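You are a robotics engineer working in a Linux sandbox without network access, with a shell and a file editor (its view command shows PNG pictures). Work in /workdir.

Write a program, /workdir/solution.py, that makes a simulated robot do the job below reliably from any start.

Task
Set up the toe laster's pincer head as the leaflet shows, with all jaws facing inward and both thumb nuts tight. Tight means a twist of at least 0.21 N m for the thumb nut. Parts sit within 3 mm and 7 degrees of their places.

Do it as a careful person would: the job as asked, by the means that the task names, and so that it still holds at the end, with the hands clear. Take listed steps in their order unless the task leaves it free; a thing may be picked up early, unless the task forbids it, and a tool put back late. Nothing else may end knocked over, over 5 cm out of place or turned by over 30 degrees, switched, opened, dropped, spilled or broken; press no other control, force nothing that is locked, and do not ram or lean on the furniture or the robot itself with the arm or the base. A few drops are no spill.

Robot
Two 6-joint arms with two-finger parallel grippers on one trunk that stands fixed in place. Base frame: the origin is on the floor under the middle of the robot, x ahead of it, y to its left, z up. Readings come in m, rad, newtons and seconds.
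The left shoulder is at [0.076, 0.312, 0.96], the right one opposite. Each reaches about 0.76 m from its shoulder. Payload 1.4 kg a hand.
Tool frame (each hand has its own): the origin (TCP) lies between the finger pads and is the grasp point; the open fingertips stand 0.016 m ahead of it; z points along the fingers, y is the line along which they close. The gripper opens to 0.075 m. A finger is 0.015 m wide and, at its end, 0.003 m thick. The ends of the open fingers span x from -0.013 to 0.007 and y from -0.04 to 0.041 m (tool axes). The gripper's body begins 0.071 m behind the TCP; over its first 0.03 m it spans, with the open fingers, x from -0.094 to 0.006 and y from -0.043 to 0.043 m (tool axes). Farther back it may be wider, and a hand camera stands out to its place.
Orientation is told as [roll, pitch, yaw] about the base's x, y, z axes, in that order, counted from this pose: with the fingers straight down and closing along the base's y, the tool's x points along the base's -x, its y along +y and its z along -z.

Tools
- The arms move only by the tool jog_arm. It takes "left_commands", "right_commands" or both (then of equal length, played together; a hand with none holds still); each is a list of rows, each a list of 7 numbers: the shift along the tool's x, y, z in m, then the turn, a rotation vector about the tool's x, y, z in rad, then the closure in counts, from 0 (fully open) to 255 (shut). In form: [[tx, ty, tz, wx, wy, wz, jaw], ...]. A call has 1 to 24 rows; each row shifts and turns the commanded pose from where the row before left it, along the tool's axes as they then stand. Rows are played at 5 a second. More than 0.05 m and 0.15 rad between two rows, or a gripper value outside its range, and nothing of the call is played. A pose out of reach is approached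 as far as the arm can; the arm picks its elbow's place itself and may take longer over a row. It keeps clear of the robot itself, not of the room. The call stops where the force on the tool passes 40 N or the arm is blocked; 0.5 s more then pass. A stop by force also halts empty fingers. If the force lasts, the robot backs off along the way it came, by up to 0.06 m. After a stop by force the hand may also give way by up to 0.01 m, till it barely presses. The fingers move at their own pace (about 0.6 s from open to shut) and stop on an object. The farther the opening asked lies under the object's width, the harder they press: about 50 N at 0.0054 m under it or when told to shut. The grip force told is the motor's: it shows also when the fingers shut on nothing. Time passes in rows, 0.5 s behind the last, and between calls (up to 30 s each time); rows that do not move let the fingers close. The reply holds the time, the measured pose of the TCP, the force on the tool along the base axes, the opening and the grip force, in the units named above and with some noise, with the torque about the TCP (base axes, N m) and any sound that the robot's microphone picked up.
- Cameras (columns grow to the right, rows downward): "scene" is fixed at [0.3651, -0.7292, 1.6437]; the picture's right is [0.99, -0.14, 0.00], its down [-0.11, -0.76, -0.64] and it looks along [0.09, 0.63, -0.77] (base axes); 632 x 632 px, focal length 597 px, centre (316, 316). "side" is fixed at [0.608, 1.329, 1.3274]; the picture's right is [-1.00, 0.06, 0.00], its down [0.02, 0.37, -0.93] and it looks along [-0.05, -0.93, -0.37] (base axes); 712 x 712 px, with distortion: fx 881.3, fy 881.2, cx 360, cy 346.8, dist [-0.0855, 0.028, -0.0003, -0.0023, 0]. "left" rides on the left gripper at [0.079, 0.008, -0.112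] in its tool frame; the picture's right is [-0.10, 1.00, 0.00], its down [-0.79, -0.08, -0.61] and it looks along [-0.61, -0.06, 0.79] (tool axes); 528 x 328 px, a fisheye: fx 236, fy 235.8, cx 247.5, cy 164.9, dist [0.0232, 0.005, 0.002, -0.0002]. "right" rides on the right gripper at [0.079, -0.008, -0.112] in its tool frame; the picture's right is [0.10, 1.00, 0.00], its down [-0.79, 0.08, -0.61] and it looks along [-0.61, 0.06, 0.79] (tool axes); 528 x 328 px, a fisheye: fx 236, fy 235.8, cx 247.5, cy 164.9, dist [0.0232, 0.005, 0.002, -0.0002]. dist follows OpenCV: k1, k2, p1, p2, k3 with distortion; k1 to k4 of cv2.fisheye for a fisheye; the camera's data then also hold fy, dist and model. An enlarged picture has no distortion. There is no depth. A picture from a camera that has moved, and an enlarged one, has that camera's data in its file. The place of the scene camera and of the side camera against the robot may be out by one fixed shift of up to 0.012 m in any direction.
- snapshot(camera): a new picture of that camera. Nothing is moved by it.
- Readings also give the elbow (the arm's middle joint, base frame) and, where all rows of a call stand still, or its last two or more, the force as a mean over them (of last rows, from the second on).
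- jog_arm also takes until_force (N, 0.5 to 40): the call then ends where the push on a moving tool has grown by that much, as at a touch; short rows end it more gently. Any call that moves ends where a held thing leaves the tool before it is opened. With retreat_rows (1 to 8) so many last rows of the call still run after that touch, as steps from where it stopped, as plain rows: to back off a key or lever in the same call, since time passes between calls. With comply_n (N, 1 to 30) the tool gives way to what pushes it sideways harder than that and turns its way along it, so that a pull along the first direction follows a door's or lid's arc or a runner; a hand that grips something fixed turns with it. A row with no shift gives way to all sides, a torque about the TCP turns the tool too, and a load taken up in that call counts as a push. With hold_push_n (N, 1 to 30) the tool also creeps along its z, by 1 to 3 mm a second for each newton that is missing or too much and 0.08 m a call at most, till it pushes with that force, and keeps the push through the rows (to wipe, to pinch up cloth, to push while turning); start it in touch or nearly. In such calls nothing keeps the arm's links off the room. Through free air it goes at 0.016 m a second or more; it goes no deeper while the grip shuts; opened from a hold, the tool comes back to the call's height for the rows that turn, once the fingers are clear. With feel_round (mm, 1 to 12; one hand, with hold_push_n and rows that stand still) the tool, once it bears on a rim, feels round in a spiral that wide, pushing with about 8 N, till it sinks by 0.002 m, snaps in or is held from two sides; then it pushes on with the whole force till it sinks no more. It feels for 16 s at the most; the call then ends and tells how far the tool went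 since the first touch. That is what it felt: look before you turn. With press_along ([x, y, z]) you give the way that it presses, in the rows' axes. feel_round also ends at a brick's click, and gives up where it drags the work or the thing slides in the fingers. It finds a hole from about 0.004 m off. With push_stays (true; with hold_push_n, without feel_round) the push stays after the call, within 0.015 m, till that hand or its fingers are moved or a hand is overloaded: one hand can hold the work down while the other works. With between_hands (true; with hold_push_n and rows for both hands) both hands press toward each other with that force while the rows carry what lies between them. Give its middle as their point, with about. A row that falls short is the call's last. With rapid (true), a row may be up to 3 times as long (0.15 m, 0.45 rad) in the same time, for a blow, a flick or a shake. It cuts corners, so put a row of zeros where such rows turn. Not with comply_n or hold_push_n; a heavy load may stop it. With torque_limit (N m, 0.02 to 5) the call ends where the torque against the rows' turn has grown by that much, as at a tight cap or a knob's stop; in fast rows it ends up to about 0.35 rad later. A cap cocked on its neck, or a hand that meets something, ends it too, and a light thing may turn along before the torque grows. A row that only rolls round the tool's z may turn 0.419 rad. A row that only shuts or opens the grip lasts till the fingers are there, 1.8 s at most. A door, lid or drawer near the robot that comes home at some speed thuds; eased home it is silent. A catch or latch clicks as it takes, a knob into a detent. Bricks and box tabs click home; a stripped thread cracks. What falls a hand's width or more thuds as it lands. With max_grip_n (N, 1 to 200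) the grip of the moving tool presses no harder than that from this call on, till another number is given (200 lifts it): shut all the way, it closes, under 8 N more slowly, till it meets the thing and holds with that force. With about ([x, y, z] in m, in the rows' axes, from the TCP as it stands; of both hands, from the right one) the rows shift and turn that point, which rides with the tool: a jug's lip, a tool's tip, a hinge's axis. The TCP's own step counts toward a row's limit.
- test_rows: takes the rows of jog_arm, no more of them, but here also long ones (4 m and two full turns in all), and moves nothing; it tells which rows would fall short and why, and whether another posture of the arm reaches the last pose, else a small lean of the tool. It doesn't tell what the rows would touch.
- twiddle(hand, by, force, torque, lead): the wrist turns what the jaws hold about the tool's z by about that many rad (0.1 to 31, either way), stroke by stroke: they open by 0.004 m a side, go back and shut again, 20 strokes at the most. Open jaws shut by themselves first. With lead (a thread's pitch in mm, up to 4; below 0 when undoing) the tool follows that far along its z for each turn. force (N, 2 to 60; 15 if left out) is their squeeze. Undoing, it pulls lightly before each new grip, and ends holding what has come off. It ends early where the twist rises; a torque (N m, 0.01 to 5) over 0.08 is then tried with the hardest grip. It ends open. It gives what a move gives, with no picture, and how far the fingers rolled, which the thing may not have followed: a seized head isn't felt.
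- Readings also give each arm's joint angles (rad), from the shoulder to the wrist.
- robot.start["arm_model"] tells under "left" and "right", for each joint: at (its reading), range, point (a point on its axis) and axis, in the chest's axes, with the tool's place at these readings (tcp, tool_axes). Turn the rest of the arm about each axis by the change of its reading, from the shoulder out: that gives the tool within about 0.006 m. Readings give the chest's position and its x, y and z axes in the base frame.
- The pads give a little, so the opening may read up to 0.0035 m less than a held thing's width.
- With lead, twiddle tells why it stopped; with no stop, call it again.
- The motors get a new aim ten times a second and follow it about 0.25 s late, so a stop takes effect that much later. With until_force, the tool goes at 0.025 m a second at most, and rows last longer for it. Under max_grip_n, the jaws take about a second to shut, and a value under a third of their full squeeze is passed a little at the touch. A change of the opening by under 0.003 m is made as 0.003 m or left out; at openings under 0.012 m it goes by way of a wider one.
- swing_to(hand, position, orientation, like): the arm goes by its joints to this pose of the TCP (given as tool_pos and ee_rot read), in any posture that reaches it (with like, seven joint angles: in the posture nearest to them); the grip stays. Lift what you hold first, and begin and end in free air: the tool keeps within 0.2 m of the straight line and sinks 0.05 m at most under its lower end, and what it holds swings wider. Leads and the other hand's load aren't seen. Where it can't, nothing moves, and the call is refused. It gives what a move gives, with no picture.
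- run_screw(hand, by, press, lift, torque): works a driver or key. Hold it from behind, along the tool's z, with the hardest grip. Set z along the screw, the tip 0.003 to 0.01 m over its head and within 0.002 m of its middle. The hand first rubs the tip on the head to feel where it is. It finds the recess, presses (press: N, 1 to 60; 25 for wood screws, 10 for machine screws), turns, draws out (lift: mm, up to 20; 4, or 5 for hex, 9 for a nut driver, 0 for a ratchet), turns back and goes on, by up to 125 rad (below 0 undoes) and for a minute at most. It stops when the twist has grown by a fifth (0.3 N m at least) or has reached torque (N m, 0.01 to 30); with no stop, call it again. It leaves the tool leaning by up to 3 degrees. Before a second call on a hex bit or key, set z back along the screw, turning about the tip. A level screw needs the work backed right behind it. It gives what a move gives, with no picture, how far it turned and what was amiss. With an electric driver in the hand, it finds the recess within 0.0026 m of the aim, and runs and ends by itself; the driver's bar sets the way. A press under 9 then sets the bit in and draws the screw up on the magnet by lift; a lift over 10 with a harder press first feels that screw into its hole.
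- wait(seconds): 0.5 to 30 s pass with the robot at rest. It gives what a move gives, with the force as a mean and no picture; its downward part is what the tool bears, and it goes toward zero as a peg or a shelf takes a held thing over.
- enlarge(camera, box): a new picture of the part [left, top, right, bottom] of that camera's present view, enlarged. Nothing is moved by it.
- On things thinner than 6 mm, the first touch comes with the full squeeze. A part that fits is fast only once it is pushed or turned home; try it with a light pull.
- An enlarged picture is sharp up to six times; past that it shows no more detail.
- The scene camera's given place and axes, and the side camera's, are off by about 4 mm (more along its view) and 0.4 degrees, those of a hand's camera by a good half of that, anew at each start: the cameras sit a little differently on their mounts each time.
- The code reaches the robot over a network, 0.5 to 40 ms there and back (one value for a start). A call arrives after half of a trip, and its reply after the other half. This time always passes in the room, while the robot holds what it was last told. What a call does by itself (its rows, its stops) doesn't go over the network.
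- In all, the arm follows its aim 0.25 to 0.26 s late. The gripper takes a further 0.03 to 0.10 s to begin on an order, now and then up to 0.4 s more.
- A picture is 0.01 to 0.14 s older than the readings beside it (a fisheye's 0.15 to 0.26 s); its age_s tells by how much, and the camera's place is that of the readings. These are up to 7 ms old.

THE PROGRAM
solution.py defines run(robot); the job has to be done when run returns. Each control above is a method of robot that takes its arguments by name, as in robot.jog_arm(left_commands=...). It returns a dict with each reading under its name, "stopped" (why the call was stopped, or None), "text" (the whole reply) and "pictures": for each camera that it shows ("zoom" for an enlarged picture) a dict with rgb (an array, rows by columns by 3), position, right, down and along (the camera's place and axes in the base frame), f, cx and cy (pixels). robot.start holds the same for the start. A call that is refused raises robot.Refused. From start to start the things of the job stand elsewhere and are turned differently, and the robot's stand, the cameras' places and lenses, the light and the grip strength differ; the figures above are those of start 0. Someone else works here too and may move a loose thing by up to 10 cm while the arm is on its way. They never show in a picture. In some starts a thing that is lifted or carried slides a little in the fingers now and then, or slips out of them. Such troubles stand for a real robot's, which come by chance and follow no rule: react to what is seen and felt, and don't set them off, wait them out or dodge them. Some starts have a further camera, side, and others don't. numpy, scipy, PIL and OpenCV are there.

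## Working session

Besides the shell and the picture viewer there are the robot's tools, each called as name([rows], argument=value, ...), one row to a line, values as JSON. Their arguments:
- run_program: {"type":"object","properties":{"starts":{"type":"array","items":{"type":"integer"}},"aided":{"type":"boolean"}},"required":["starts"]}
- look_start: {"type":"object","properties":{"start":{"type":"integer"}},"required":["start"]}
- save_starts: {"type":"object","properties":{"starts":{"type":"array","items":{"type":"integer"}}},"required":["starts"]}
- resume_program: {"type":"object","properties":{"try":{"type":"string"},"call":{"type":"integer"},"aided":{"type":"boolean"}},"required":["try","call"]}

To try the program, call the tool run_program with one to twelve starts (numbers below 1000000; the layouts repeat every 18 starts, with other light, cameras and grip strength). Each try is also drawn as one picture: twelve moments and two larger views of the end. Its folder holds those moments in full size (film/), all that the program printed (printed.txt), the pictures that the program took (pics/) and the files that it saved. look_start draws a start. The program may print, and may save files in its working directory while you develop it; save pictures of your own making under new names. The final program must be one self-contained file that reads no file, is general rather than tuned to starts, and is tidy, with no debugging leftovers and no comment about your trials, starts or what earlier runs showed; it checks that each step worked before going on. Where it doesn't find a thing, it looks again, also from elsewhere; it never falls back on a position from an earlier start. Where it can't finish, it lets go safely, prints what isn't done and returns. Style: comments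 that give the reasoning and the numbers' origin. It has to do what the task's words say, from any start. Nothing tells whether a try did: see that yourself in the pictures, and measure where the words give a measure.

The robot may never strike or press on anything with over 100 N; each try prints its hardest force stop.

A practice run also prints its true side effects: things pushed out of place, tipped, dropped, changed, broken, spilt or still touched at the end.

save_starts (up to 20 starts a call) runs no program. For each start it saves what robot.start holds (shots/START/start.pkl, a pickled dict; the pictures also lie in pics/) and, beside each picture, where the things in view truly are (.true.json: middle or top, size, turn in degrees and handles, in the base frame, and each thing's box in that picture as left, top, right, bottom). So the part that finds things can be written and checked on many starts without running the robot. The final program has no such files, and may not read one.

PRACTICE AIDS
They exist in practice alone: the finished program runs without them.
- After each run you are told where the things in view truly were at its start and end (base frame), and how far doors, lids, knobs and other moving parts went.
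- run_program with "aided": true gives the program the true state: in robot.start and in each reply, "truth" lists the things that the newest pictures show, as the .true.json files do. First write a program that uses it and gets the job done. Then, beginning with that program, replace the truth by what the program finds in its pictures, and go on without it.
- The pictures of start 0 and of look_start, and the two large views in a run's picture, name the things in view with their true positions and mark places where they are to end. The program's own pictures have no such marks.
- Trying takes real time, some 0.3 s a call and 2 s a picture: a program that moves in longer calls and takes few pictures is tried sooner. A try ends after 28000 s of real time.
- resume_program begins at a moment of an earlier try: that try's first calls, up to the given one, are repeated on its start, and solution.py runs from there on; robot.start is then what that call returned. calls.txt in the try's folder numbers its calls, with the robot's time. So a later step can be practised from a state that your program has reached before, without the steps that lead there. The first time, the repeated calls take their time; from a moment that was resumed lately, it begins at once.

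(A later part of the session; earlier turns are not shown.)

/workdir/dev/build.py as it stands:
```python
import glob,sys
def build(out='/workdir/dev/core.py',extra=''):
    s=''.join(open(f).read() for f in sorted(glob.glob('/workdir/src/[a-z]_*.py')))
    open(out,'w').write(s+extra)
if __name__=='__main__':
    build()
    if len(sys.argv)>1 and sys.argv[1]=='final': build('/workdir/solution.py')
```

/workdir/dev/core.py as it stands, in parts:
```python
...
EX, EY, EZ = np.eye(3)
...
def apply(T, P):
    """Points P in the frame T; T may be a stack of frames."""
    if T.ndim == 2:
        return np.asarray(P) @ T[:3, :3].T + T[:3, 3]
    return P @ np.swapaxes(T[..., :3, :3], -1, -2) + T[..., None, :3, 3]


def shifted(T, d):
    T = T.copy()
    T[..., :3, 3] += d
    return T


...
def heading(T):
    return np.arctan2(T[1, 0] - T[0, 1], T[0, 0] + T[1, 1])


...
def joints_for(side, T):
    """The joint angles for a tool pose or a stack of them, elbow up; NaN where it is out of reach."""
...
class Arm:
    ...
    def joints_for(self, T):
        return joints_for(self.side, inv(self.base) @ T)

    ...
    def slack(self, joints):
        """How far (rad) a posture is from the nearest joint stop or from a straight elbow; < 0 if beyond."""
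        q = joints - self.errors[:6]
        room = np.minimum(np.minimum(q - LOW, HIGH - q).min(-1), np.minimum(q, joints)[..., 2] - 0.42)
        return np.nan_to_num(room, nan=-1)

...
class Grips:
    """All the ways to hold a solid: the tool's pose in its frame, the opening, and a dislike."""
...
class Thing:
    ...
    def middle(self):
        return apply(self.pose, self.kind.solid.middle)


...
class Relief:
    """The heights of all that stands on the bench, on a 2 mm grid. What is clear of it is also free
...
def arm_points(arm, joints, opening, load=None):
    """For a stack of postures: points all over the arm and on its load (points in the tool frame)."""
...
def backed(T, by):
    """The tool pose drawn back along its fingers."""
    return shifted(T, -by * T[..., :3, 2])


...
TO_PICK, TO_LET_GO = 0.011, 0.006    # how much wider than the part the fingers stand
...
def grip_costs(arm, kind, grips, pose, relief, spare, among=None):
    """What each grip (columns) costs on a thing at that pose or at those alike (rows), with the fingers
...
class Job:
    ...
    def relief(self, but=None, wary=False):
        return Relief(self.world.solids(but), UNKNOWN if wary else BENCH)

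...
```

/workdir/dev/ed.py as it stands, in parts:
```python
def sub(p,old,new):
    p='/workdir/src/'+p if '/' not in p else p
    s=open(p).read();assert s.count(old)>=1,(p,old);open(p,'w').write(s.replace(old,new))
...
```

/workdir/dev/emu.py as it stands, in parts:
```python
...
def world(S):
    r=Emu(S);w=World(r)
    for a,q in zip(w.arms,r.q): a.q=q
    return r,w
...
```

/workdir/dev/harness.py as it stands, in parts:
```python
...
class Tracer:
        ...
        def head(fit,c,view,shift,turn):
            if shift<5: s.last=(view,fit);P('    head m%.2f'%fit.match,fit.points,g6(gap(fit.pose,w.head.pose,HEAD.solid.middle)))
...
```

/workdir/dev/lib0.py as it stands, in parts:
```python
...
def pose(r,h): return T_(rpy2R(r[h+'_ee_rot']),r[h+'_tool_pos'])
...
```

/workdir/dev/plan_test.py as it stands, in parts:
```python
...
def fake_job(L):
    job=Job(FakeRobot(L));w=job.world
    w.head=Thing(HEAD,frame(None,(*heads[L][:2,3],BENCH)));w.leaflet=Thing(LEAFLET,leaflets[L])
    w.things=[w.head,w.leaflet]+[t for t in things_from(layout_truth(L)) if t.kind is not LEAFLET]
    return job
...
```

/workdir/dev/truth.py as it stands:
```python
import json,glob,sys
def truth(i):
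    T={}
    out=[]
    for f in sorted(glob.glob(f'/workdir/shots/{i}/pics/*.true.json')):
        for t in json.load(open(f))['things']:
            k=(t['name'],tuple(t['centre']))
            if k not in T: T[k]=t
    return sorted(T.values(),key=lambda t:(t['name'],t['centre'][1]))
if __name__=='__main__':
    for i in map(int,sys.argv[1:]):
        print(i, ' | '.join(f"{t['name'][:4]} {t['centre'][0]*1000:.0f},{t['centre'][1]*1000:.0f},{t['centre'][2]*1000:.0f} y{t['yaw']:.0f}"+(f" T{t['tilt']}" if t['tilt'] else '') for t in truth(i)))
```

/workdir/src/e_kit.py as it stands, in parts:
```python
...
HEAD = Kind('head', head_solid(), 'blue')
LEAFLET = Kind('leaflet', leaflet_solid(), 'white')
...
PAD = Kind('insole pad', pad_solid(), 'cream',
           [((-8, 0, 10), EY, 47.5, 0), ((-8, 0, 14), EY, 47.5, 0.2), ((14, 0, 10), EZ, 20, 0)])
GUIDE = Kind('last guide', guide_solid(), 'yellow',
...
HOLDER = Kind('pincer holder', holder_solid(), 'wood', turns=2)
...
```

```bash
cd /workdir/dev; cat plan_test.py; cat harness.py; cat probe_full.py; cat ed.py; cat topview.py; ls /workdir /workdir/dev | head -120 | tr '\n' ' '
```

```text
from util import *
heads=pickle.load(open('/workdir/dev/heads.pkl','rb'));leaflets=pickle.load(open('/workdir/dev/leaflets.pkl','rb'))
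def fake_job(L):
    job=Job(FakeRobot(L));w=job.world
    w.head=Thing(HEAD,frame(None,(*heads[L][:2,3],BENCH)));w.leaflet=Thing(LEAFLET,leaflets[L])
    w.things=[w.head,w.leaflet]+[t for t in things_from(layout_truth(L)) if t.kind is not LEAFLET]
    return job
def play(job,seat):
    s='';w=job.world
    for it in range(6):
        try: m=job.choose(seat)
        except Setback as e:
            t=[t for t in w.things if t.kind is seat.kind and not t.seat and (t.kind is not PLATE or t.pose[2,2]*seat.pose[2,2]>0)]
            if not t: return s+'none'
            t=t[0];rel=job.relief(t)
            s+='FAIL'+str([[int(np.isfinite(grip_costs(a,t.kind,t.kind.grips,p,rel,sp)).sum()) for a in job.arms] for p,sp in ((t.pose,TO_PICK),(seat.goal(w.head.pose),TO_LET_GO))]).replace(' ','')
            t.pose=w.head.pose@seat.pose;t.seat=seat;seat.thing=t;return s
        tl=lambda T:np.degrees(np.arccos(-(T@m.grip)[2,2]))
        s+=f"{m.arm.side[0].upper()}{m.cost:.1f}"+('p' if type(m).__name__=='Push' else f'/{tl(m.end):.0f}')
        m.thing.pose=m.end
        if m.last:
            m.thing.seat=seat;seat.thing=m.thing
            if seat.kind is NUT:
                a,st=plan_stroke(job.arms,w.head.pose@seat.pose,job.relief(m.thing));s+='~%s%d'%(a.side[0],len(st)) if a else '~NONE'
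            return s
        s+='>'
    return s
if __name__=='__main__':
  for L in map(int,sys.argv[1:]):
    t0=time.time();job=fake_job(L)
    print(f'{L}: '+' '.join(seat.kind.name.split()[0][:2]+':'+play(job,seat) for seat in job.world.seats),f'{time.time()-t0:.0f}s',flush=True)
from util import *
import traceback,builtins
LOG=None
def P(*a,**k): builtins.print(*a,file=LOG,flush=True)
def f(v,n=1): return '['+' '.join(('%.'+str(n)+'f')%x for x in v)+']'
def g6(x): return f(np.r_[x[:3]/MM,x[3:]/DEG])
def pos(T): return f(T[:3,3]/MM,0)+'y%.0f'%(heading(T)/DEG)+('' if T[2,2]>.998 else 'T%.0f'%np.degrees(np.arccos(T[2,2].clip(-1,1))))
class Counting:
    def __init__(s,r): s.r=r;s.n=0;s.start=r.start;s.Refused=r.Refused;s.t=0
    def __getattr__(s,name):
        fn=getattr(s.r,name)
        def call(**k):
            s.n+=1;x=fn(**k);s.t=x.get('time',s.t)
            if x.get('stopped'): P('      STOP#%d'%s.n,name,x['stopped'][:150])
            if 'sound' in x.get('text','').lower() or 'hear' in x.get('text','').lower(): P('      SOUND#%d'%s.n,[l for l in x['text'].split('\n') if 'sound' in l.lower() or 'hear' in l.lower()])
            return x
        return call
class Tracer:
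    """dev-only wrappers: log and draw what the job does"""
    def __init__(s,job):
        s.job=job;s.n=0;s.t0=time.time();w=job.world;r=job.robot;s.last=None
        def wrap(obj,name,after=None,before=None):
            o=getattr(obj,name)
            def fn(*a,**k):
                c=before(*a,**k) if before else None
                x=o(*a,**k)
                if after: after(x,c,*a,**k)
                return x
            setattr(obj,name,fn)
        s.wrap=wrap
        def judged(fit,c,view,kind,_,screens): fit.view,fit.screens=view,screens;s.fits.append(fit)
        s.fits=[];wrap(w,'judge',judged)
        def stamp(): return '#%d t%.0f r%.0f'%(r.n,r.t,time.time()-s.t0)
        def head(fit,c,view,shift,turn):
            if shift<5: s.last=(view,fit);P('    head m%.2f'%fit.match,fit.points,g6(gap(fit.pose,w.head.pose,HEAD.solid.middle)))
        wrap(w,'sight_head',head)
        def nearby(x,c,a):
            view,fit=s.last;img=draw(view,HEAD.solid,x,screens=w.screens(view,w.head))
            if a.load: draw(view,a.load.kind.solid,a.tool@a.grip,img,(0,0,255),screens=w.screens(view,a.load))
            P('     ',s.save(img))
        wrap(job,'head_nearby',nearby)
        def sight(fit,c,cam,thing,*a,**k):
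            if cam in job.arms or fit.score<.4: P('    sight',thing.kind.name,s.show(fit),g6(gap(fit.pose,thing.pose,thing.kind.solid.middle)))
        wrap(w,'sight',sight)
        def load(x,g,arm):
            fits=[q for q in s.fits if np.allclose(q.pose,arm.tool@arm.grip,atol=1e-6)] or s.fits[:1]
            P('    load',s.show(fits[0]) if fits else '',g6(gap(arm.grip,g)),'w%.1f'%(arm.width/MM))
        wrap(job,'sight_load',load,lambda arm:(s.fits.clear(),arm.grip)[1])
        def scanned(x,before,view):
            new=[t for t in w.things if t not in before];img=draw(view,HEAD.solid,w.head.pose)
            for t in w.things[1:]: draw(view,t.kind.solid,t.pose,img,(0,255,0) if t in new else (255,0,0),screens=w.screens(view,t))
            P('  scan',getattr(view.camera,'name',None) or view.camera.side,s.save(img),stamp(),'missing',[k.name for k in w.missing()])
            for t in new:
                fits=[q for q in s.fits if q.pose is t.pose];P('    +',t.kind.name,pos(t.pose),s.show(fits[0]) if fits and (view.camera in job.arms or fits[0].score<.5) else '')
        wrap(w,'scan',scanned,lambda view:(s.fits.clear(),list(w.things))[1])
        def ways(m,c,things,seat,*a,**k):
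            if m is None: return P('  NO WAY',seat.kind.name,stamp())
            tl=lambda T:np.degrees(np.arccos(-(T@m.grip)[2,2]))
            P('  way',seat.kind.name,m.arm.side,'held' if m.arm.load else pos(m.start),'cost %.1f tilt %.0f>%.0f'%(m.cost,tl(m.start),tl(m.end)),'w%.0f'%(m.width/MM),'seat' if m.last else 'stop '+pos(m.end),stamp())
        wrap(job,'ways',ways)
        o_ins=job.inspect
        def inspect(thing,seat,*a,**k):
            s.fits.clear()
            try: o_ins(thing,seat,*a,**k)
            finally:
                b=max(s.fits,key=lambda q:q.score,default=None)
                if b: P('   inspect',thing.kind.name,s.show(b),g6(gap(b.pose,w.head.pose@seat.pose,thing.kind.solid.middle)),stamp())
        job.inspect=inspect
        wrap(job,'gauge_arm',lambda x,c,arm:P('gauged',arm.side,x,pos(w.head.pose),stamp()))
        wrap(job,'find_fixtures',lambda x,c:P('fixtures',pos(w.head.pose),pos(w.leaflet.pose),[h[0] for h in job.homes.values()],stamp()))
        wrap(job,'fill',None,lambda seat:P('FILL',seat.kind.name,stamp()))
        wrap(job,'prove_tight',lambda x,c,arm,*a:P('   prove',x,stamp()))
        for arm in job.arms: s.trace_arm(arm)
    def trace_arm(s,arm):
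        for name in ('line','settle','sink'):
            def after(r,c,goal,*a,name=name,**k):
                pt=arm.grip[:3,3] if arm.load else (0,0,0)
                P('     ',name,'%.1f'%(r*1000) if name=='sink' else int(bool(r)),g6(gap(goal,arm.tool,pt)),'F',f(arm.reply[arm.side+'_force'],0))
            s.wrap(arm,name,after)
        def played(r,c,aims,rest=1,**k):
            if sys._getframe(2).f_code.co_name=='twist' or 'torque_limit' in k: P('       tz %.2f'%arm.reply[arm.side+'_torque'][2],len(aims),'w%.1f'%(arm.width/MM))
        s.wrap(arm,'play',played)
    def save(s,img):
        s.n+=1;cv2.imwrite('v%03d.jpg'%s.n,img);return 'v%03d'%s.n
    def show(s,fit):
        if not hasattr(fit,'view'): return 'nofit'
        return s.save(draw(fit.view,fit.kind.solid,fit.pose,screens=fit.screens))+' s%.2f m%.2f f%.2f n%d'%(fit.score,fit.match,fit.fill,fit.points)
def traced(robot):
    global LOG
    LOG=open('o.txt','w');core.print=P
    job=Job(Counting(robot));Tracer(job);return job
def main(robot,prepare=None):
    job=traced(robot)
    try:
        if prepare: prepare(job)
        job.run()
    except Exception: P(traceback.format_exc())
    P('END #%d t%.0f'%(job.robot.n,job.robot.t))
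import os
os.environ['OMP_NUM_THREADS']=os.environ['OPENBLAS_NUM_THREADS']='1'
import sys
sys.path.insert(0,'/workdir/dev')
from harness import *
def run(robot):
    main(robot)
def sub(p,old,new):
    p='/workdir/src/'+p if '/' not in p else p
    s=open(p).read();assert s.count(old)>=1,(p,old);open(p,'w').write(s.replace(old,new))
def cut(p,a,b,new):
    """replace from the start of a up to (not including) b; b None = end of file"""
    p='/workdir/src/'+p if '/' not in p else p
    s=open(p).read();i=s.index(a);j=len(s) if b is None else s.index(b,i+1);open(p,'w').write(s[:i]+new+s[j:])
from util import *
def topview(things,title='',extra=()):
    img=np.full((420,600,3),235,np.uint8);S=450
    f=lambda P:np.c_[300-P[:,1]*S,400-P[:,0]*S]
    cols={'red':(0,0,255),'yellow':(0,170,220),'green':(0,130,0),'cream':(170,170,170),'wood':(90,140,190),'black':(0,0,0),'white':(200,150,200),'blue':(220,120,0)}
    for solid,T,c in [(TRUNK,np.eye(4),(90,90,90))]+[(t.kind.solid,t.pose,cols[t.kind.colour]) for t in things if t.pose is not None]:
        for p in solid.prisms:
            uv=f(apply(T,p.corners));uv=cv2.convexHull((uv*16).astype(np.int32)) if p.convex or solid is LEAFLET.solid else (uv[:len(uv)//2]*16).astype(np.int32)
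            cv2.polylines(img,[uv],True,c,1,cv2.LINE_AA,4)
    for y in (.3,-.3): cv2.circle(img,tuple(f(np.array([[.06,y]]))[0].astype(int).tolist()),int(.53*S),(180,180,180),1)
    cv2.putText(img,str(title),(5,20),0,.7,(0,0,0),2);return img
if __name__=='__main__':
    heads=pickle.load(open('heads.pkl','rb'))
    mont([topview(things_from(layout_truth(L))+[Thing(HEAD,heads[L])],L) for L in map(int,sys.argv[1:])],3,'/workdir/view/a.png')
/workdir: dev pics runs shots solution.py src start0 view  /workdir/dev: __pycache__ build.py cal cal1.py cal2.py cal3.py cal_007_start3.pkl cal_007_start5.pkl cal_007_start8.pkl core.py ed.py emu.py fit_head.py fit_head2.py fit_parts.py geom_old.py gtest.py gtest2.py gtest3.py hard.py harness.py head_fit.pkl head_fit2.pkl heads.pkl leaflets.pkl lib0.py mont.py mos mv.py plan_test.py probe_full.py rect.py refit.py showlog.py survey_test.py t.py topview.py truth.py util.py vis0.py 
```

```bash
cd /workdir/dev; export OMP_NUM_THREADS=1 OPENBLAS_NUM_THREADS=1; cat util.py; python3 build.py; python3 topview.py 0 4 6 7 10 11 13 15 17; (python3 plan_test.py 0 1 2 3 4 5 6 7 8 > /tmp/p1.txt &  python3 plan_test.py 9 10 11 12 13 14 15 16 17 > /tmp/p2.txt; wait); cat /tmp/p1.txt /tmp/p2.txt
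```

```text
import sys,pickle,json,glob,time,os
sys.path.insert(0,'/workdir/dev')
import core
from core import *
from mont import mont
np.set_printoptions(precision=3,suppress=True,linewidth=170)
def draw(v,S,T,img=None,col=(0,255,0),z=1,screens=(),gamma=0.75):
    if img is None: img=cv2.resize((255*(v.rgb[...,::-1]/255.)**gamma).astype(np.uint8),None,fx=z,fy=z,interpolation=cv2.INTER_CUBIC)
    P,uv,n,_=v.edge_points(S,T,screens)
    for p in (uv+0.5)*z-0.5: cv2.circle(img,tuple(int(round(x*16)) for x in p),12,col,-1,cv2.LINE_AA,4)
    return img
def loadcam(f):
    c=json.load(open(f+'.json'));c['rgb']=cv2.imread(f+'.png')[...,::-1].copy();return c
def start(i): return pickle.load(open(f'/workdir/shots/{i}/start.pkl','rb'))
from truth import truth
def truth_pose(t):
    c=np.array(t['centre']);c[2]=t['foot_top_z'][0];T=frame(rot_z(t['yaw']*DEG),c);name=t['name']
    if name=='pincer holder': return T@level(0,0,0,-90)
    if 'pincer' in name: return T@level(0,0,0,-90)@level(-4.8,0,0)
    if name=='leaflet': return T@level(0,0,0,90)@level(-96.5,0,0)
    if name=='insole pad': return T@level(0,0,0,90)@level(-4,0,0)
    if name=='wiper plate':
        if t['tilt']: return T@level(0,0,0,-90)@level(-68,-42,0)@frame(np.diag([1.,-1,-1]),(0,0,0.01))
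        return T@level(0,0,0,90)@level(-68,42,0)
    return T@level(0,0,0,90)
KINDS={k.name:k for k in (TOE,CORNER,SIDE,PAD,GUIDE,PLATE,NUT,LEAFLET,HOLDER,HEAD)}
def things_from(tr):
    out=[]
    for t in tr:
        T=truth_pose(t);name=t['name']
        k=KINDS[name]
        if 'pincer' in name and name!='pincer holder' and t['tilt']>20:
            T=level(0,0,0,t['yaw'])@k.rests[3];T=shifted(T,np.r_[t['centre'][:2],BENCH])
        out.append(Thing(k,T))
    return out
def layout_truth(i):
    T={}
    for s in (i%18,i%18+18,i%18+36):
        for t in truth(s): T[(t['name'],round(t['centre'][0],2),round(t['centre'][1],2))]=t
    out=[]
    for t in T.values():
        if not any(o['name']==t['name'] and norm(np.subtract(o['centre'],t['centre']))<0.02 for o in out): out.append(t)
    return out
class FakeRobot:
    def __init__(s,i): s.start=start(i)
0: to:R4.3/45 co:R5.4/45 co:L7.5/10>R4.4/36 si:L4.4/45 si:R3.6/36 si:L6.3/0>R3.3/29 si:L4.1/45 in:R3.9/30 la:R0.1/10 wi:FAIL[[0,0],[11,1]] wi:R2.6/20 th:R2.9/40~l9 th:L4.0/50~r9 11s
1: to:R0.1/10 co:L1.4/0 co:R3.6/10 si:L0.6/0 si:R0.6/0 si:L3.0/0>L0.0/0 si:L0.2/0 in:L1.8/10 la:R1.1/0 wi:L2.1/0 wi:R1.8/0 th:L0.7/10~l12 th:R0.6/0~r12 14s
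2: to:R3.8/30>R0.3/20 co:R3.8/29 co:L5.9/30>R2.4/10 si:R0.7/10 si:R0.0/0 si:R0.4/10 si:R3.6/36 in:L4.0/30 la:R0.3/20 wi:L2.5/20 wi:R2.0/0 th:L0.9/10~l10 th:L3.6/50~r12 9s
3: to:R0.1/0 co:R4.0/29 co:L4.4/0>R1.4/0 si:R0.0/0 si:R0.0/0 si:R0.0/0 si:R3.2/20>R0.0/0 in:L2.0/20 la:R0.0/0 wi:L6.4/0>L2.0/0 wi:R1.8/0 th:R0.6/0~l12 th:L2.9/30~r12 14s
4: to:R0.0/0 co:R1.4/0 co:R4.4/0>R1.4/0 si:R0.0/0 si:R0.7/10 si:R1.3/30 si:R3.6/36 in:FAIL[[0,0],[9,32]] la:R1.1/0 wi:L2.5/20 wi:R1.8/0 th:R0.6/0~r12 th:R0.9/10~r12 10s
5: to:R0.1/10 co:L3.0/10 co:R4.2/20 si:R0.2/0 si:L0.9/20 si:L3.0/0>R0.0/0 si:L3.4/10>R0.3/20 in:L5.3/0>L1.8/10 la:R1.1/0 wi:L2.1/0 wi:R1.8/0 th:L0.6/0~l12 th:R0.7/10~r12 18s
6: to:R0.3/20 co:R2.8/10 co:L6.0/40>R2.1/10 si:R0.7/10 si:R0.9/20 si:R1.1/20 si:R3.5/29 in:FAIL[[0,0],[9,36]] la:R0.1/10 wi:FAIL[[0,0],[16,22]] wi:R2.1/0 th:L2.2/10~r11 th:FAIL[[0,0],[72,1440]] 9s
7: to:R3.3/20>R0.1/10 co:R3.7/24 co:FAIL[[0,0],[11,32]] si:R0.3/0 si:R0.0/0 si:R0.2/0 si:R1.7/20 in:L7.5/30>L2.4/20 la:R5.0/40>R0.1/10 wi:L6.7/0>L2.3/10 wi:R1.8/0 th:L0.7/0~l12 th:R3.9/50~r12 12s
8: to:R1.1/30 co:R3.8/29 co:L4.3/29 si:R0.3/0 si:R0.0/0 si:R0.4/0 si:R3.6/36 in:L6.0/10>R2.0/20 la:R0.7/10 wi:L6.7/0>L2.3/10 wi:R1.8/0 th:R0.7/10~l12 th:R0.6/0~r12 10s
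9: to:R0.0/0 co:R3.6/22 co:L4.0/24 si:R0.0/0 si:R0.0/0 si:R0.5/0 si:R3.5/29 in:L5.4/0>L1.9/10 la:R3.9/30>R0.0/0 wi:L2.0/0 wi:R1.8/0 th:L0.6/0~l12 th:R0.6/0~r12 11s
10: to:R4.1/0>R0.7/30 co:R3.8/29 co:L6.9/0>R3.8/29 si:R1.3/30 si:R3.2/29 si:L3.1/0>R0.1/10 si:L3.9/36 in:FAIL[[0,0],[8,25]] la:R1.2/10 wi:L11.0/30>L5.0/40 wi:R2.3/10 th:R2.3/20~l9 th:FAIL[[0,0],[100,1250]] 14s
11: to:R0.1/10 co:R3.7/24 co:L13.7/53>R1.7/10 si:R0.2/0 si:R0.1/0 si:R0.7/10 si:L3.6/20>R0.3/20 in:L5.3/0>L1.8/10 la:R0.6/0 wi:L6.2/0>L1.8/0 wi:R1.8/0 th:R0.9/10~l12 th:R1.3/10~r12 13s
12: to:R0.4/10 co:R4.2/22 co:L4.3/29 si:R0.3/0 si:R0.0/0 si:R0.7/10 si:L1.8/30 in:R3.6/20 la:R0.1/0 wi:L2.3/10 wi:R1.8/0 th:R0.7/10~l12 th:L2.9/40~r12 8s
13: to:FAIL[[0,0],[36,49]] co:L2.7/10 co:L3.6/22 si:R0.2/0 si:R0.1/0 si:R0.0/0 si:L0.7/10 in:L3.2/0 la:R0.2/10 wi:L6.6/0>L1.8/0 wi:R1.8/0 th:R0.9/10~l12 th:FAIL[[0,0],[384,1472]] 13s
14: to:R0.5/0 co:R3.7/24 co:L4.4/0>R1.4/0 si:R0.0/0 si:R0.0/0 si:R0.0/0 si:R1.5/0 in:L7.1/20>R1.8/10 la:R0.0/0 wi:L2.3/10 wi:R1.8/0 th:R2.1/20~r12 th:R3.5/10~r12 14s
15: to:L0.8/30 co:L1.4/0 co:R1.4/0 si:L0.6/0 si:R0.6/0 si:L3.7/29 si:L0.2/0 in:L5.3/0>L1.8/10 la:R1.1/0 wi:L3.1/10 wi:R1.8/0 th:L1.4/10~l12 th:FAIL[[0,0],[602,1426]] 12s
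16: to:R3.2/29 co:R3.8/29 co:L3.6/22 si:L0.2/0 si:R0.2/0 si:R2.5/40 si:L1.1/20 in:L2.1/20 la:R0.3/20 wi:L7.8/20>L2.3/10 wi:R2.3/10 th:L0.7/0~l12 th:R3.6/50~r12 7s
17: to:R4.2/40>R0.1/10 co:R3.8/29 co:L5.0/0>R2.0/10 si:R0.1/0 si:R0.7/0 si:R0.7/10 si:R3.2/29 in:FAIL[[0,0],[7,38]] la:R1.2/10 wi:L3.4/40 wi:R2.3/10 th:R0.7/10~r12 th:R0.8/10~r12 10s
```

View /workdir/view/a.png

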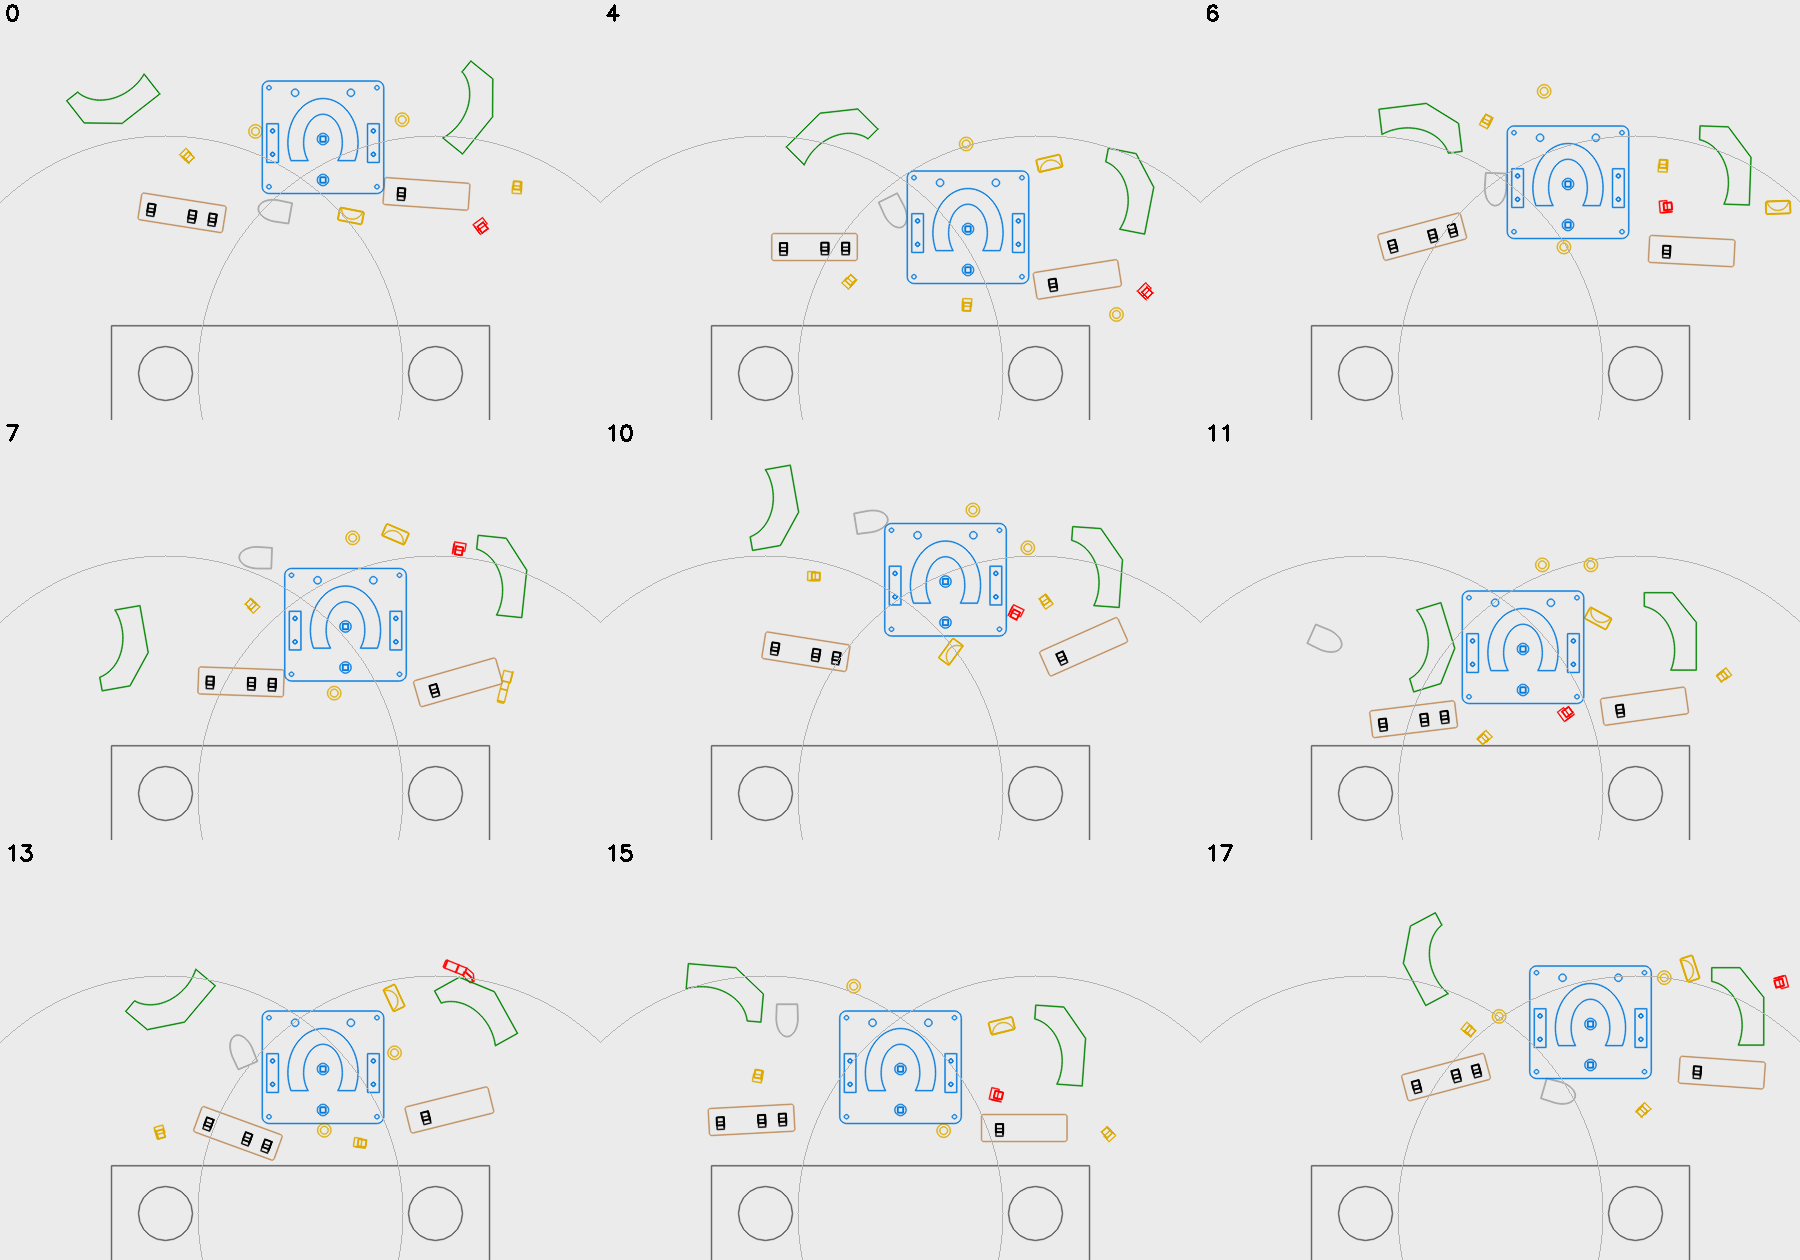

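```bash
cd /workdir/dev; export OMP_NUM_THREADS=1 OPENBLAS_NUM_THREADS=1
cat > t.py <<'E'
from plan_test import *
X={PLATE:[((137,-88,5),(1,0.1,0),35,0.5),((77,-11.3,5),(0.37,0.93,0),59,0.5),((0,-10,5),EY,50,0.3),((52,-9,5),EY,50,0.3),((133,-66,5),(0.9,0.43,0),50,0.5)],
PAD:[((-24,0,10),EY,46.5,0.3),((4,0,10),EY,47.5,0.3),((-24,0,15),EY,46.5,0.3),((4,0,15),EY,47.5,0.3),((16,0,15),EY,44,0.3)]}
for L,kind in ((0,PLATE),(6,PLATE),(10,PLATE),(4,PAD),(6,PAD),(10,PAD),(17,PAD),(6,NUT),(10,NUT),(13,NUT),(15,NUT)):
    job=fake_job(L)
    for t in [t for t in job.world.things if t.kind is kind]:
        rel=job.relief(t);out=[]
        for g in [kind.grips]+[Grips(kind.solid,[p]) for p in X.get(kind,[])]:
            out.append('/'.join('%.1f'%grip_costs(a,kind,g,t.pose,rel,TO_PICK).min() for a in job.arms))
        print(L,kind.name,(t.middle[:2]/MM).round(),out)
E
python3 t.py
```

```text
Traceback (most recent call last):
  File "/workdir/dev/t.py", line 8, in <module>
    for g in [kind.grips]+[Grips(kind.solid,[p]) for p in X.get(kind,[])]:
                           ~~~~~^^^^^^^^^^^^^^^^
  File "/workdir/dev/core.py", line 1030, in __init__
    self.poses, self.widths, self.dislikes = (np.array(column) for column in zip(*rows))
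    ^^^^^^^^^^^^^^^^^^^^^^^^^^^^^^^^^^^^^^
ValueError: not enough values to unpack (expected 3, got 0)
```

```bash
cd /workdir/dev; export OMP_NUM_THREADS=1 OPENBLAS_NUM_THREADS=1
cat > t.py <<'E'
from plan_test import *
X={PLATE:[((136.5,-90,5),EX,36,0.5),((77,-11.3,5),(0.37,0.93,0),59,0.5),((0,-10,5),EY,52,0.3),((52,-10,5),EY,52,0.3)],
PAD:[((-24,0,10),EY,46.5,0.3),((4,0,10),EY,47.5,0.3),((-24,0,15),EY,46.5,0.3),((4,0,15),EY,47.5,0.3),((12,0,15),EY,46.5,0.3)]}
def G(kind,p):
    try: return Grips(kind.solid,[p])
    except ValueError: print('none',p)
GG={k:[g for g in [G(k,p) for p in X[k]] if g] for k in X}
for L,kind in ((0,PLATE),(6,PLATE),(10,PLATE),(4,PAD),(6,PAD),(10,PAD),(17,PAD),(6,NUT),(10,NUT),(13,NUT),(15,NUT)):
    job=fake_job(L)
    for t in [t for t in job.world.things if t.kind is kind]:
        rel=job.relief(t);out=[]
        for g in [kind.grips]+GG.get(kind,[]):
            out.append('/'.join('%.1f'%grip_costs(a,kind,g,t.pose,rel,TO_PICK).min() for a in job.arms))
        print(L,kind.name,(t.middle[:2]/MM).round(),out)
E
python3 t.py
```

```text
0 wiper plate [ 651. -369.] ['inf/1.0', 'inf/inf', 'inf/1.7', 'inf/1.3', 'inf/inf']
0 wiper plate [674. 416.] ['inf/inf', 'inf/inf', 'inf/inf', 'inf/inf', 'inf/inf']
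6 wiper plate [ 522. -498.] ['inf/0.9', 'inf/inf', 'inf/1.5', 'inf/1.0', 'inf/inf']
6 wiper plate [600. 178.] ['inf/inf', 'inf/inf', 'inf/inf', 'inf/inf', 'inf/inf']
10 wiper plate [ 563. -434.] ['inf/0.9', 'inf/inf', 'inf/1.5', 'inf/1.0', 'inf/inf']
10 wiper plate [695. 287.] ['1.4/inf', 'inf/inf', '1.9/inf', 'inf/inf', 'inf/inf']
4 insole pad [418.  12.] ['inf/inf', '1.0/1.4', 'inf/inf', '1.0/1.0', 'inf/inf', 'inf/inf']
6 insole pad [469.  11.] ['inf/inf', 'inf/inf', 'inf/inf', 'inf/inf', 'inf/inf', 'inf/inf']
10 insole pad [665.  64.] ['inf/inf', 'inf/inf', 'inf/inf', 'inf/inf', 'inf/inf', 'inf/inf']
17 insole pad [ 328. -131.] ['inf/inf', 'inf/inf', 'inf/inf', 'inf/inf', 'inf/4.1', '2.2/2.3']
6 thumb nut [ 341. -141.] ['0.8/0.7']
6 thumb nut [687. -97.] ['inf/inf']
10 thumb nut [ 606. -283.] ['inf/0.8']
10 thumb nut [ 690. -161.] ['inf/inf']
13 thumb nut [ 417. -209.] ['inf/0.3']
13 thumb nut [245. -53.] ['1.3/1.3']
15 thumb nut [244. -96.] ['2.4/inf']
15 thumb nut [565. 104.] ['0.8/1.4']
```

```bash
cd /workdir/dev; export OMP_NUM_THREADS=1 OPENBLAS_NUM_THREADS=1
cat > t.py <<'E'
from plan_test import *
for L in (6,10):
    job=fake_job(L);w=job.world
    t=max([t for t in w.things if t.kind is NUT],key=lambda t:t.middle[0])
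    print('L',L,t.middle,(inv(w.head.pose)@t.pose)[:3,3],'leaflet',(inv(w.head.pose)@w.leaflet.pose)[:3,3],heading(w.leaflet.pose)/DEG)
    arm=job.arms[1];g=NUT.grips
    tools=((t.pose@NUT.alike)[:,None]@g.poses).reshape(-1,4,4)
    tools=tools[tools[:,2,2]<-0.1]
    q=arm.joints_for(tools);sl=arm.slack(q)
    ok=sl>0.0
    print(ok.sum(),'reachable; tilts',np.unique(np.round(np.degrees(np.arccos(-tools[ok][:,2,2]))),return_counts=True))
    rel=job.relief(t)
    P=arm_points(arm,q[ok],0.04)
    over=rel.over(P);worst=over.min(1);k=np.argsort(-worst)[:8]
    for i in k:
        j=over[i].argmin();T=tools[ok][i]
        print('  tilt %.0f az %.0f x_up %.2f slack %.2f worst %.1f'%(np.degrees(np.arccos(-T[2,2])),np.degrees(np.arctan2(T[1,2],T[0,2])),T[2,0],sl[ok][i],worst[i]/MM),'tool pt',(apply(inv(T),P[i,j])/MM).round(),'head pt',(apply(inv(w.head.pose),P[i,j])/MM).round(), 'lift',arm.slack(arm.joints_for(shifted(T,LIFT*EZ))).round(2),'back',arm.slack(arm.joints_for(backed(T,APPROACH))).round(2))
E
python3 t.py
```

```text
L 6 [ 0.687 -0.097  0.748] [0.202 0.053 0.   ] leaflet [ 0.268 -0.004  0.   ] 4.164697229713374
290 reachable; tilts (array([40., 50., 60., 70., 80.]), array([14, 58, 60, 78, 80]))
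  tilt 40 az 12 x_up -0.64 slack 0.02 worst 6.4 tool pt [ 106.   18. -105.] head pt [47. 39. 36.] lift -0.07 back 0.49
  tilt 40 az 12 x_up -0.64 slack 0.02 worst 6.4 tool pt [ 106.   18. -105.] head pt [47. 39. 36.] lift -0.07 back 0.49
  tilt 40 az 27 x_up -0.64 slack 0.07 worst 3.1 tool pt [ 106.   18. -105.] head pt [54. -2. 33.] lift 0.02 back 0.51
  tilt 40 az 27 x_up -0.64 slack 0.07 worst 3.1 tool pt [ 106.   18. -105.] head pt [54. -2. 33.] lift 0.02 back 0.51
  tilt 40 az 12 x_up -0.64 slack 0.10 worst 3.1 tool pt [ 106.    8. -105.] head pt [47. 28. 33.] lift 0.05 back 0.52
  tilt 40 az 12 x_up -0.64 slack 0.10 worst 3.1 tool pt [ 106.    8. -105.] head pt [47. 28. 33.] lift 0.05 back 0.52
  tilt 40 az 27 x_up -0.64 slack 0.17 worst 1.3 tool pt [ 106.   -8. -105.] head pt [ 63. -27.  31.] lift 0.13 back 0.55
  tilt 40 az 27 x_up -0.64 slack 0.17 worst 1.3 tool pt [ 106.   -8. -105.] head pt [ 63. -27.  31.] lift 0.13 back 0.55
L 10 [ 0.69  -0.161  0.748] [ 0.155 -0.061  0.   ] leaflet [ 0.247 -0.047  0.   ] 3.815357374376599
334 reachable; tilts (array([40., 50., 60., 70., 80.]), array([36, 68, 70, 70, 90]))
  tilt 40 az -3 x_up -0.64 slack 0.26 worst -19.8 tool pt [ 10.   3. -66.] head pt [100. -55.  68.] lift 0.23 back 0.59
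  tilt 40 az -3 x_up -0.64 slack 0.26 worst -19.8 tool pt [ 10.   3. -66.] head pt [100. -55.  68.] lift 0.23 back 0.59
  tilt 40 az -3 x_up -0.64 slack 0.27 worst -27.9 tool pt [ 10.   3. -66.] head pt [ 99. -55.  60.] lift 0.25 back 0.6
  tilt 40 az -3 x_up -0.64 slack 0.27 worst -27.9 tool pt [ 10.   3. -66.] head pt [ 99. -55.  60.] lift 0.25 back 0.6
  tilt 40 az -3 x_up -0.64 slack 0.30 worst -32.3 tool pt [ 10.   3. -54.] head pt [105. -55.  56.] lift 0.27 back 0.61
  tilt 40 az -3 x_up -0.64 slack 0.30 worst -32.3 tool pt [ 10.   3. -54.] head pt [105. -55.  56.] lift 0.27 back 0.61
  tilt 40 az -3 x_up -0.64 slack 0.20 worst -32.5 tool pt [ 10.   3. -66.] head pt [103. -55.  56.] lift 0.18 back 0.56
  tilt 40 az -3 x_up -0.64 slack 0.20 worst -32.5 tool pt [ 10.   3. -66.] head pt [103. -55.  56.] lift 0.18 back 0.56
```

```bash
cd /workdir/dev; export OMP_NUM_THREADS=1 OPENBLAS_NUM_THREADS=1
python3 - <<'E'
from ed import *
sub('e_kit.py',"[((-8, 0, 10), EY, 47.5, 0), ((-8, 0, 14), EY, 47.5, 0.2), ((14, 0, 10), EZ, 20, 0)])",
"""[((-8, 0, 10), EY, 47.5, 0), ((-8, 0, 14), EY, 47.5, 0.2), ((-24, 0, 13), EY, 46.5, 0.4), ((10, 0, 15), EY, 46.7, 0.6),
            ((14, 0, 10), EZ, 20, 0)])""")
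E
python3 build.py
cat > t.py <<'E'
from plan_test import *
for L in range(18):
    job=fake_job(L);w=job.world;s=''
    for t in w.things:
        if t.kind in (HEAD,LEAFLET,HOLDER): continue
        first=[x.kind for x in w.seats].index(t.kind)
        seated=[(x.kind.solid,w.head.pose@x.pose) for x in w.seats[:first]]
        gone=[x.kind for x in w.seats[:first]]
        later=Relief(seated+[(o.kind.solid,o.pose) for o in w.things if o is not t and o.kind not in gone])
        c=[min(grip_costs(a,t.kind,t.kind.grips,t.pose,rel,TO_PICK).min() for a in job.arms) for rel in (job.relief(t),later)]
        if max(c)>2: s+=' %s %.1f>%.1f'%(t.kind.name.split()[0],*c)
    print(L,s)
E
python3 t.py
```

```text
0  wiper inf>inf
1 
2 
3 
4 
5 
6  insole inf>inf thumb inf>inf wiper inf>inf
7  corner inf>inf
8 
9 
10  insole inf>inf thumb inf>inf
11  corner 5.4>5.4
12 
13  thumb 1.3>inf toe inf>inf
14  thumb 0.7>2.1
15  thumb 2.4>inf
16  thumb inf>1.4
17  insole 2.6>2.6
```

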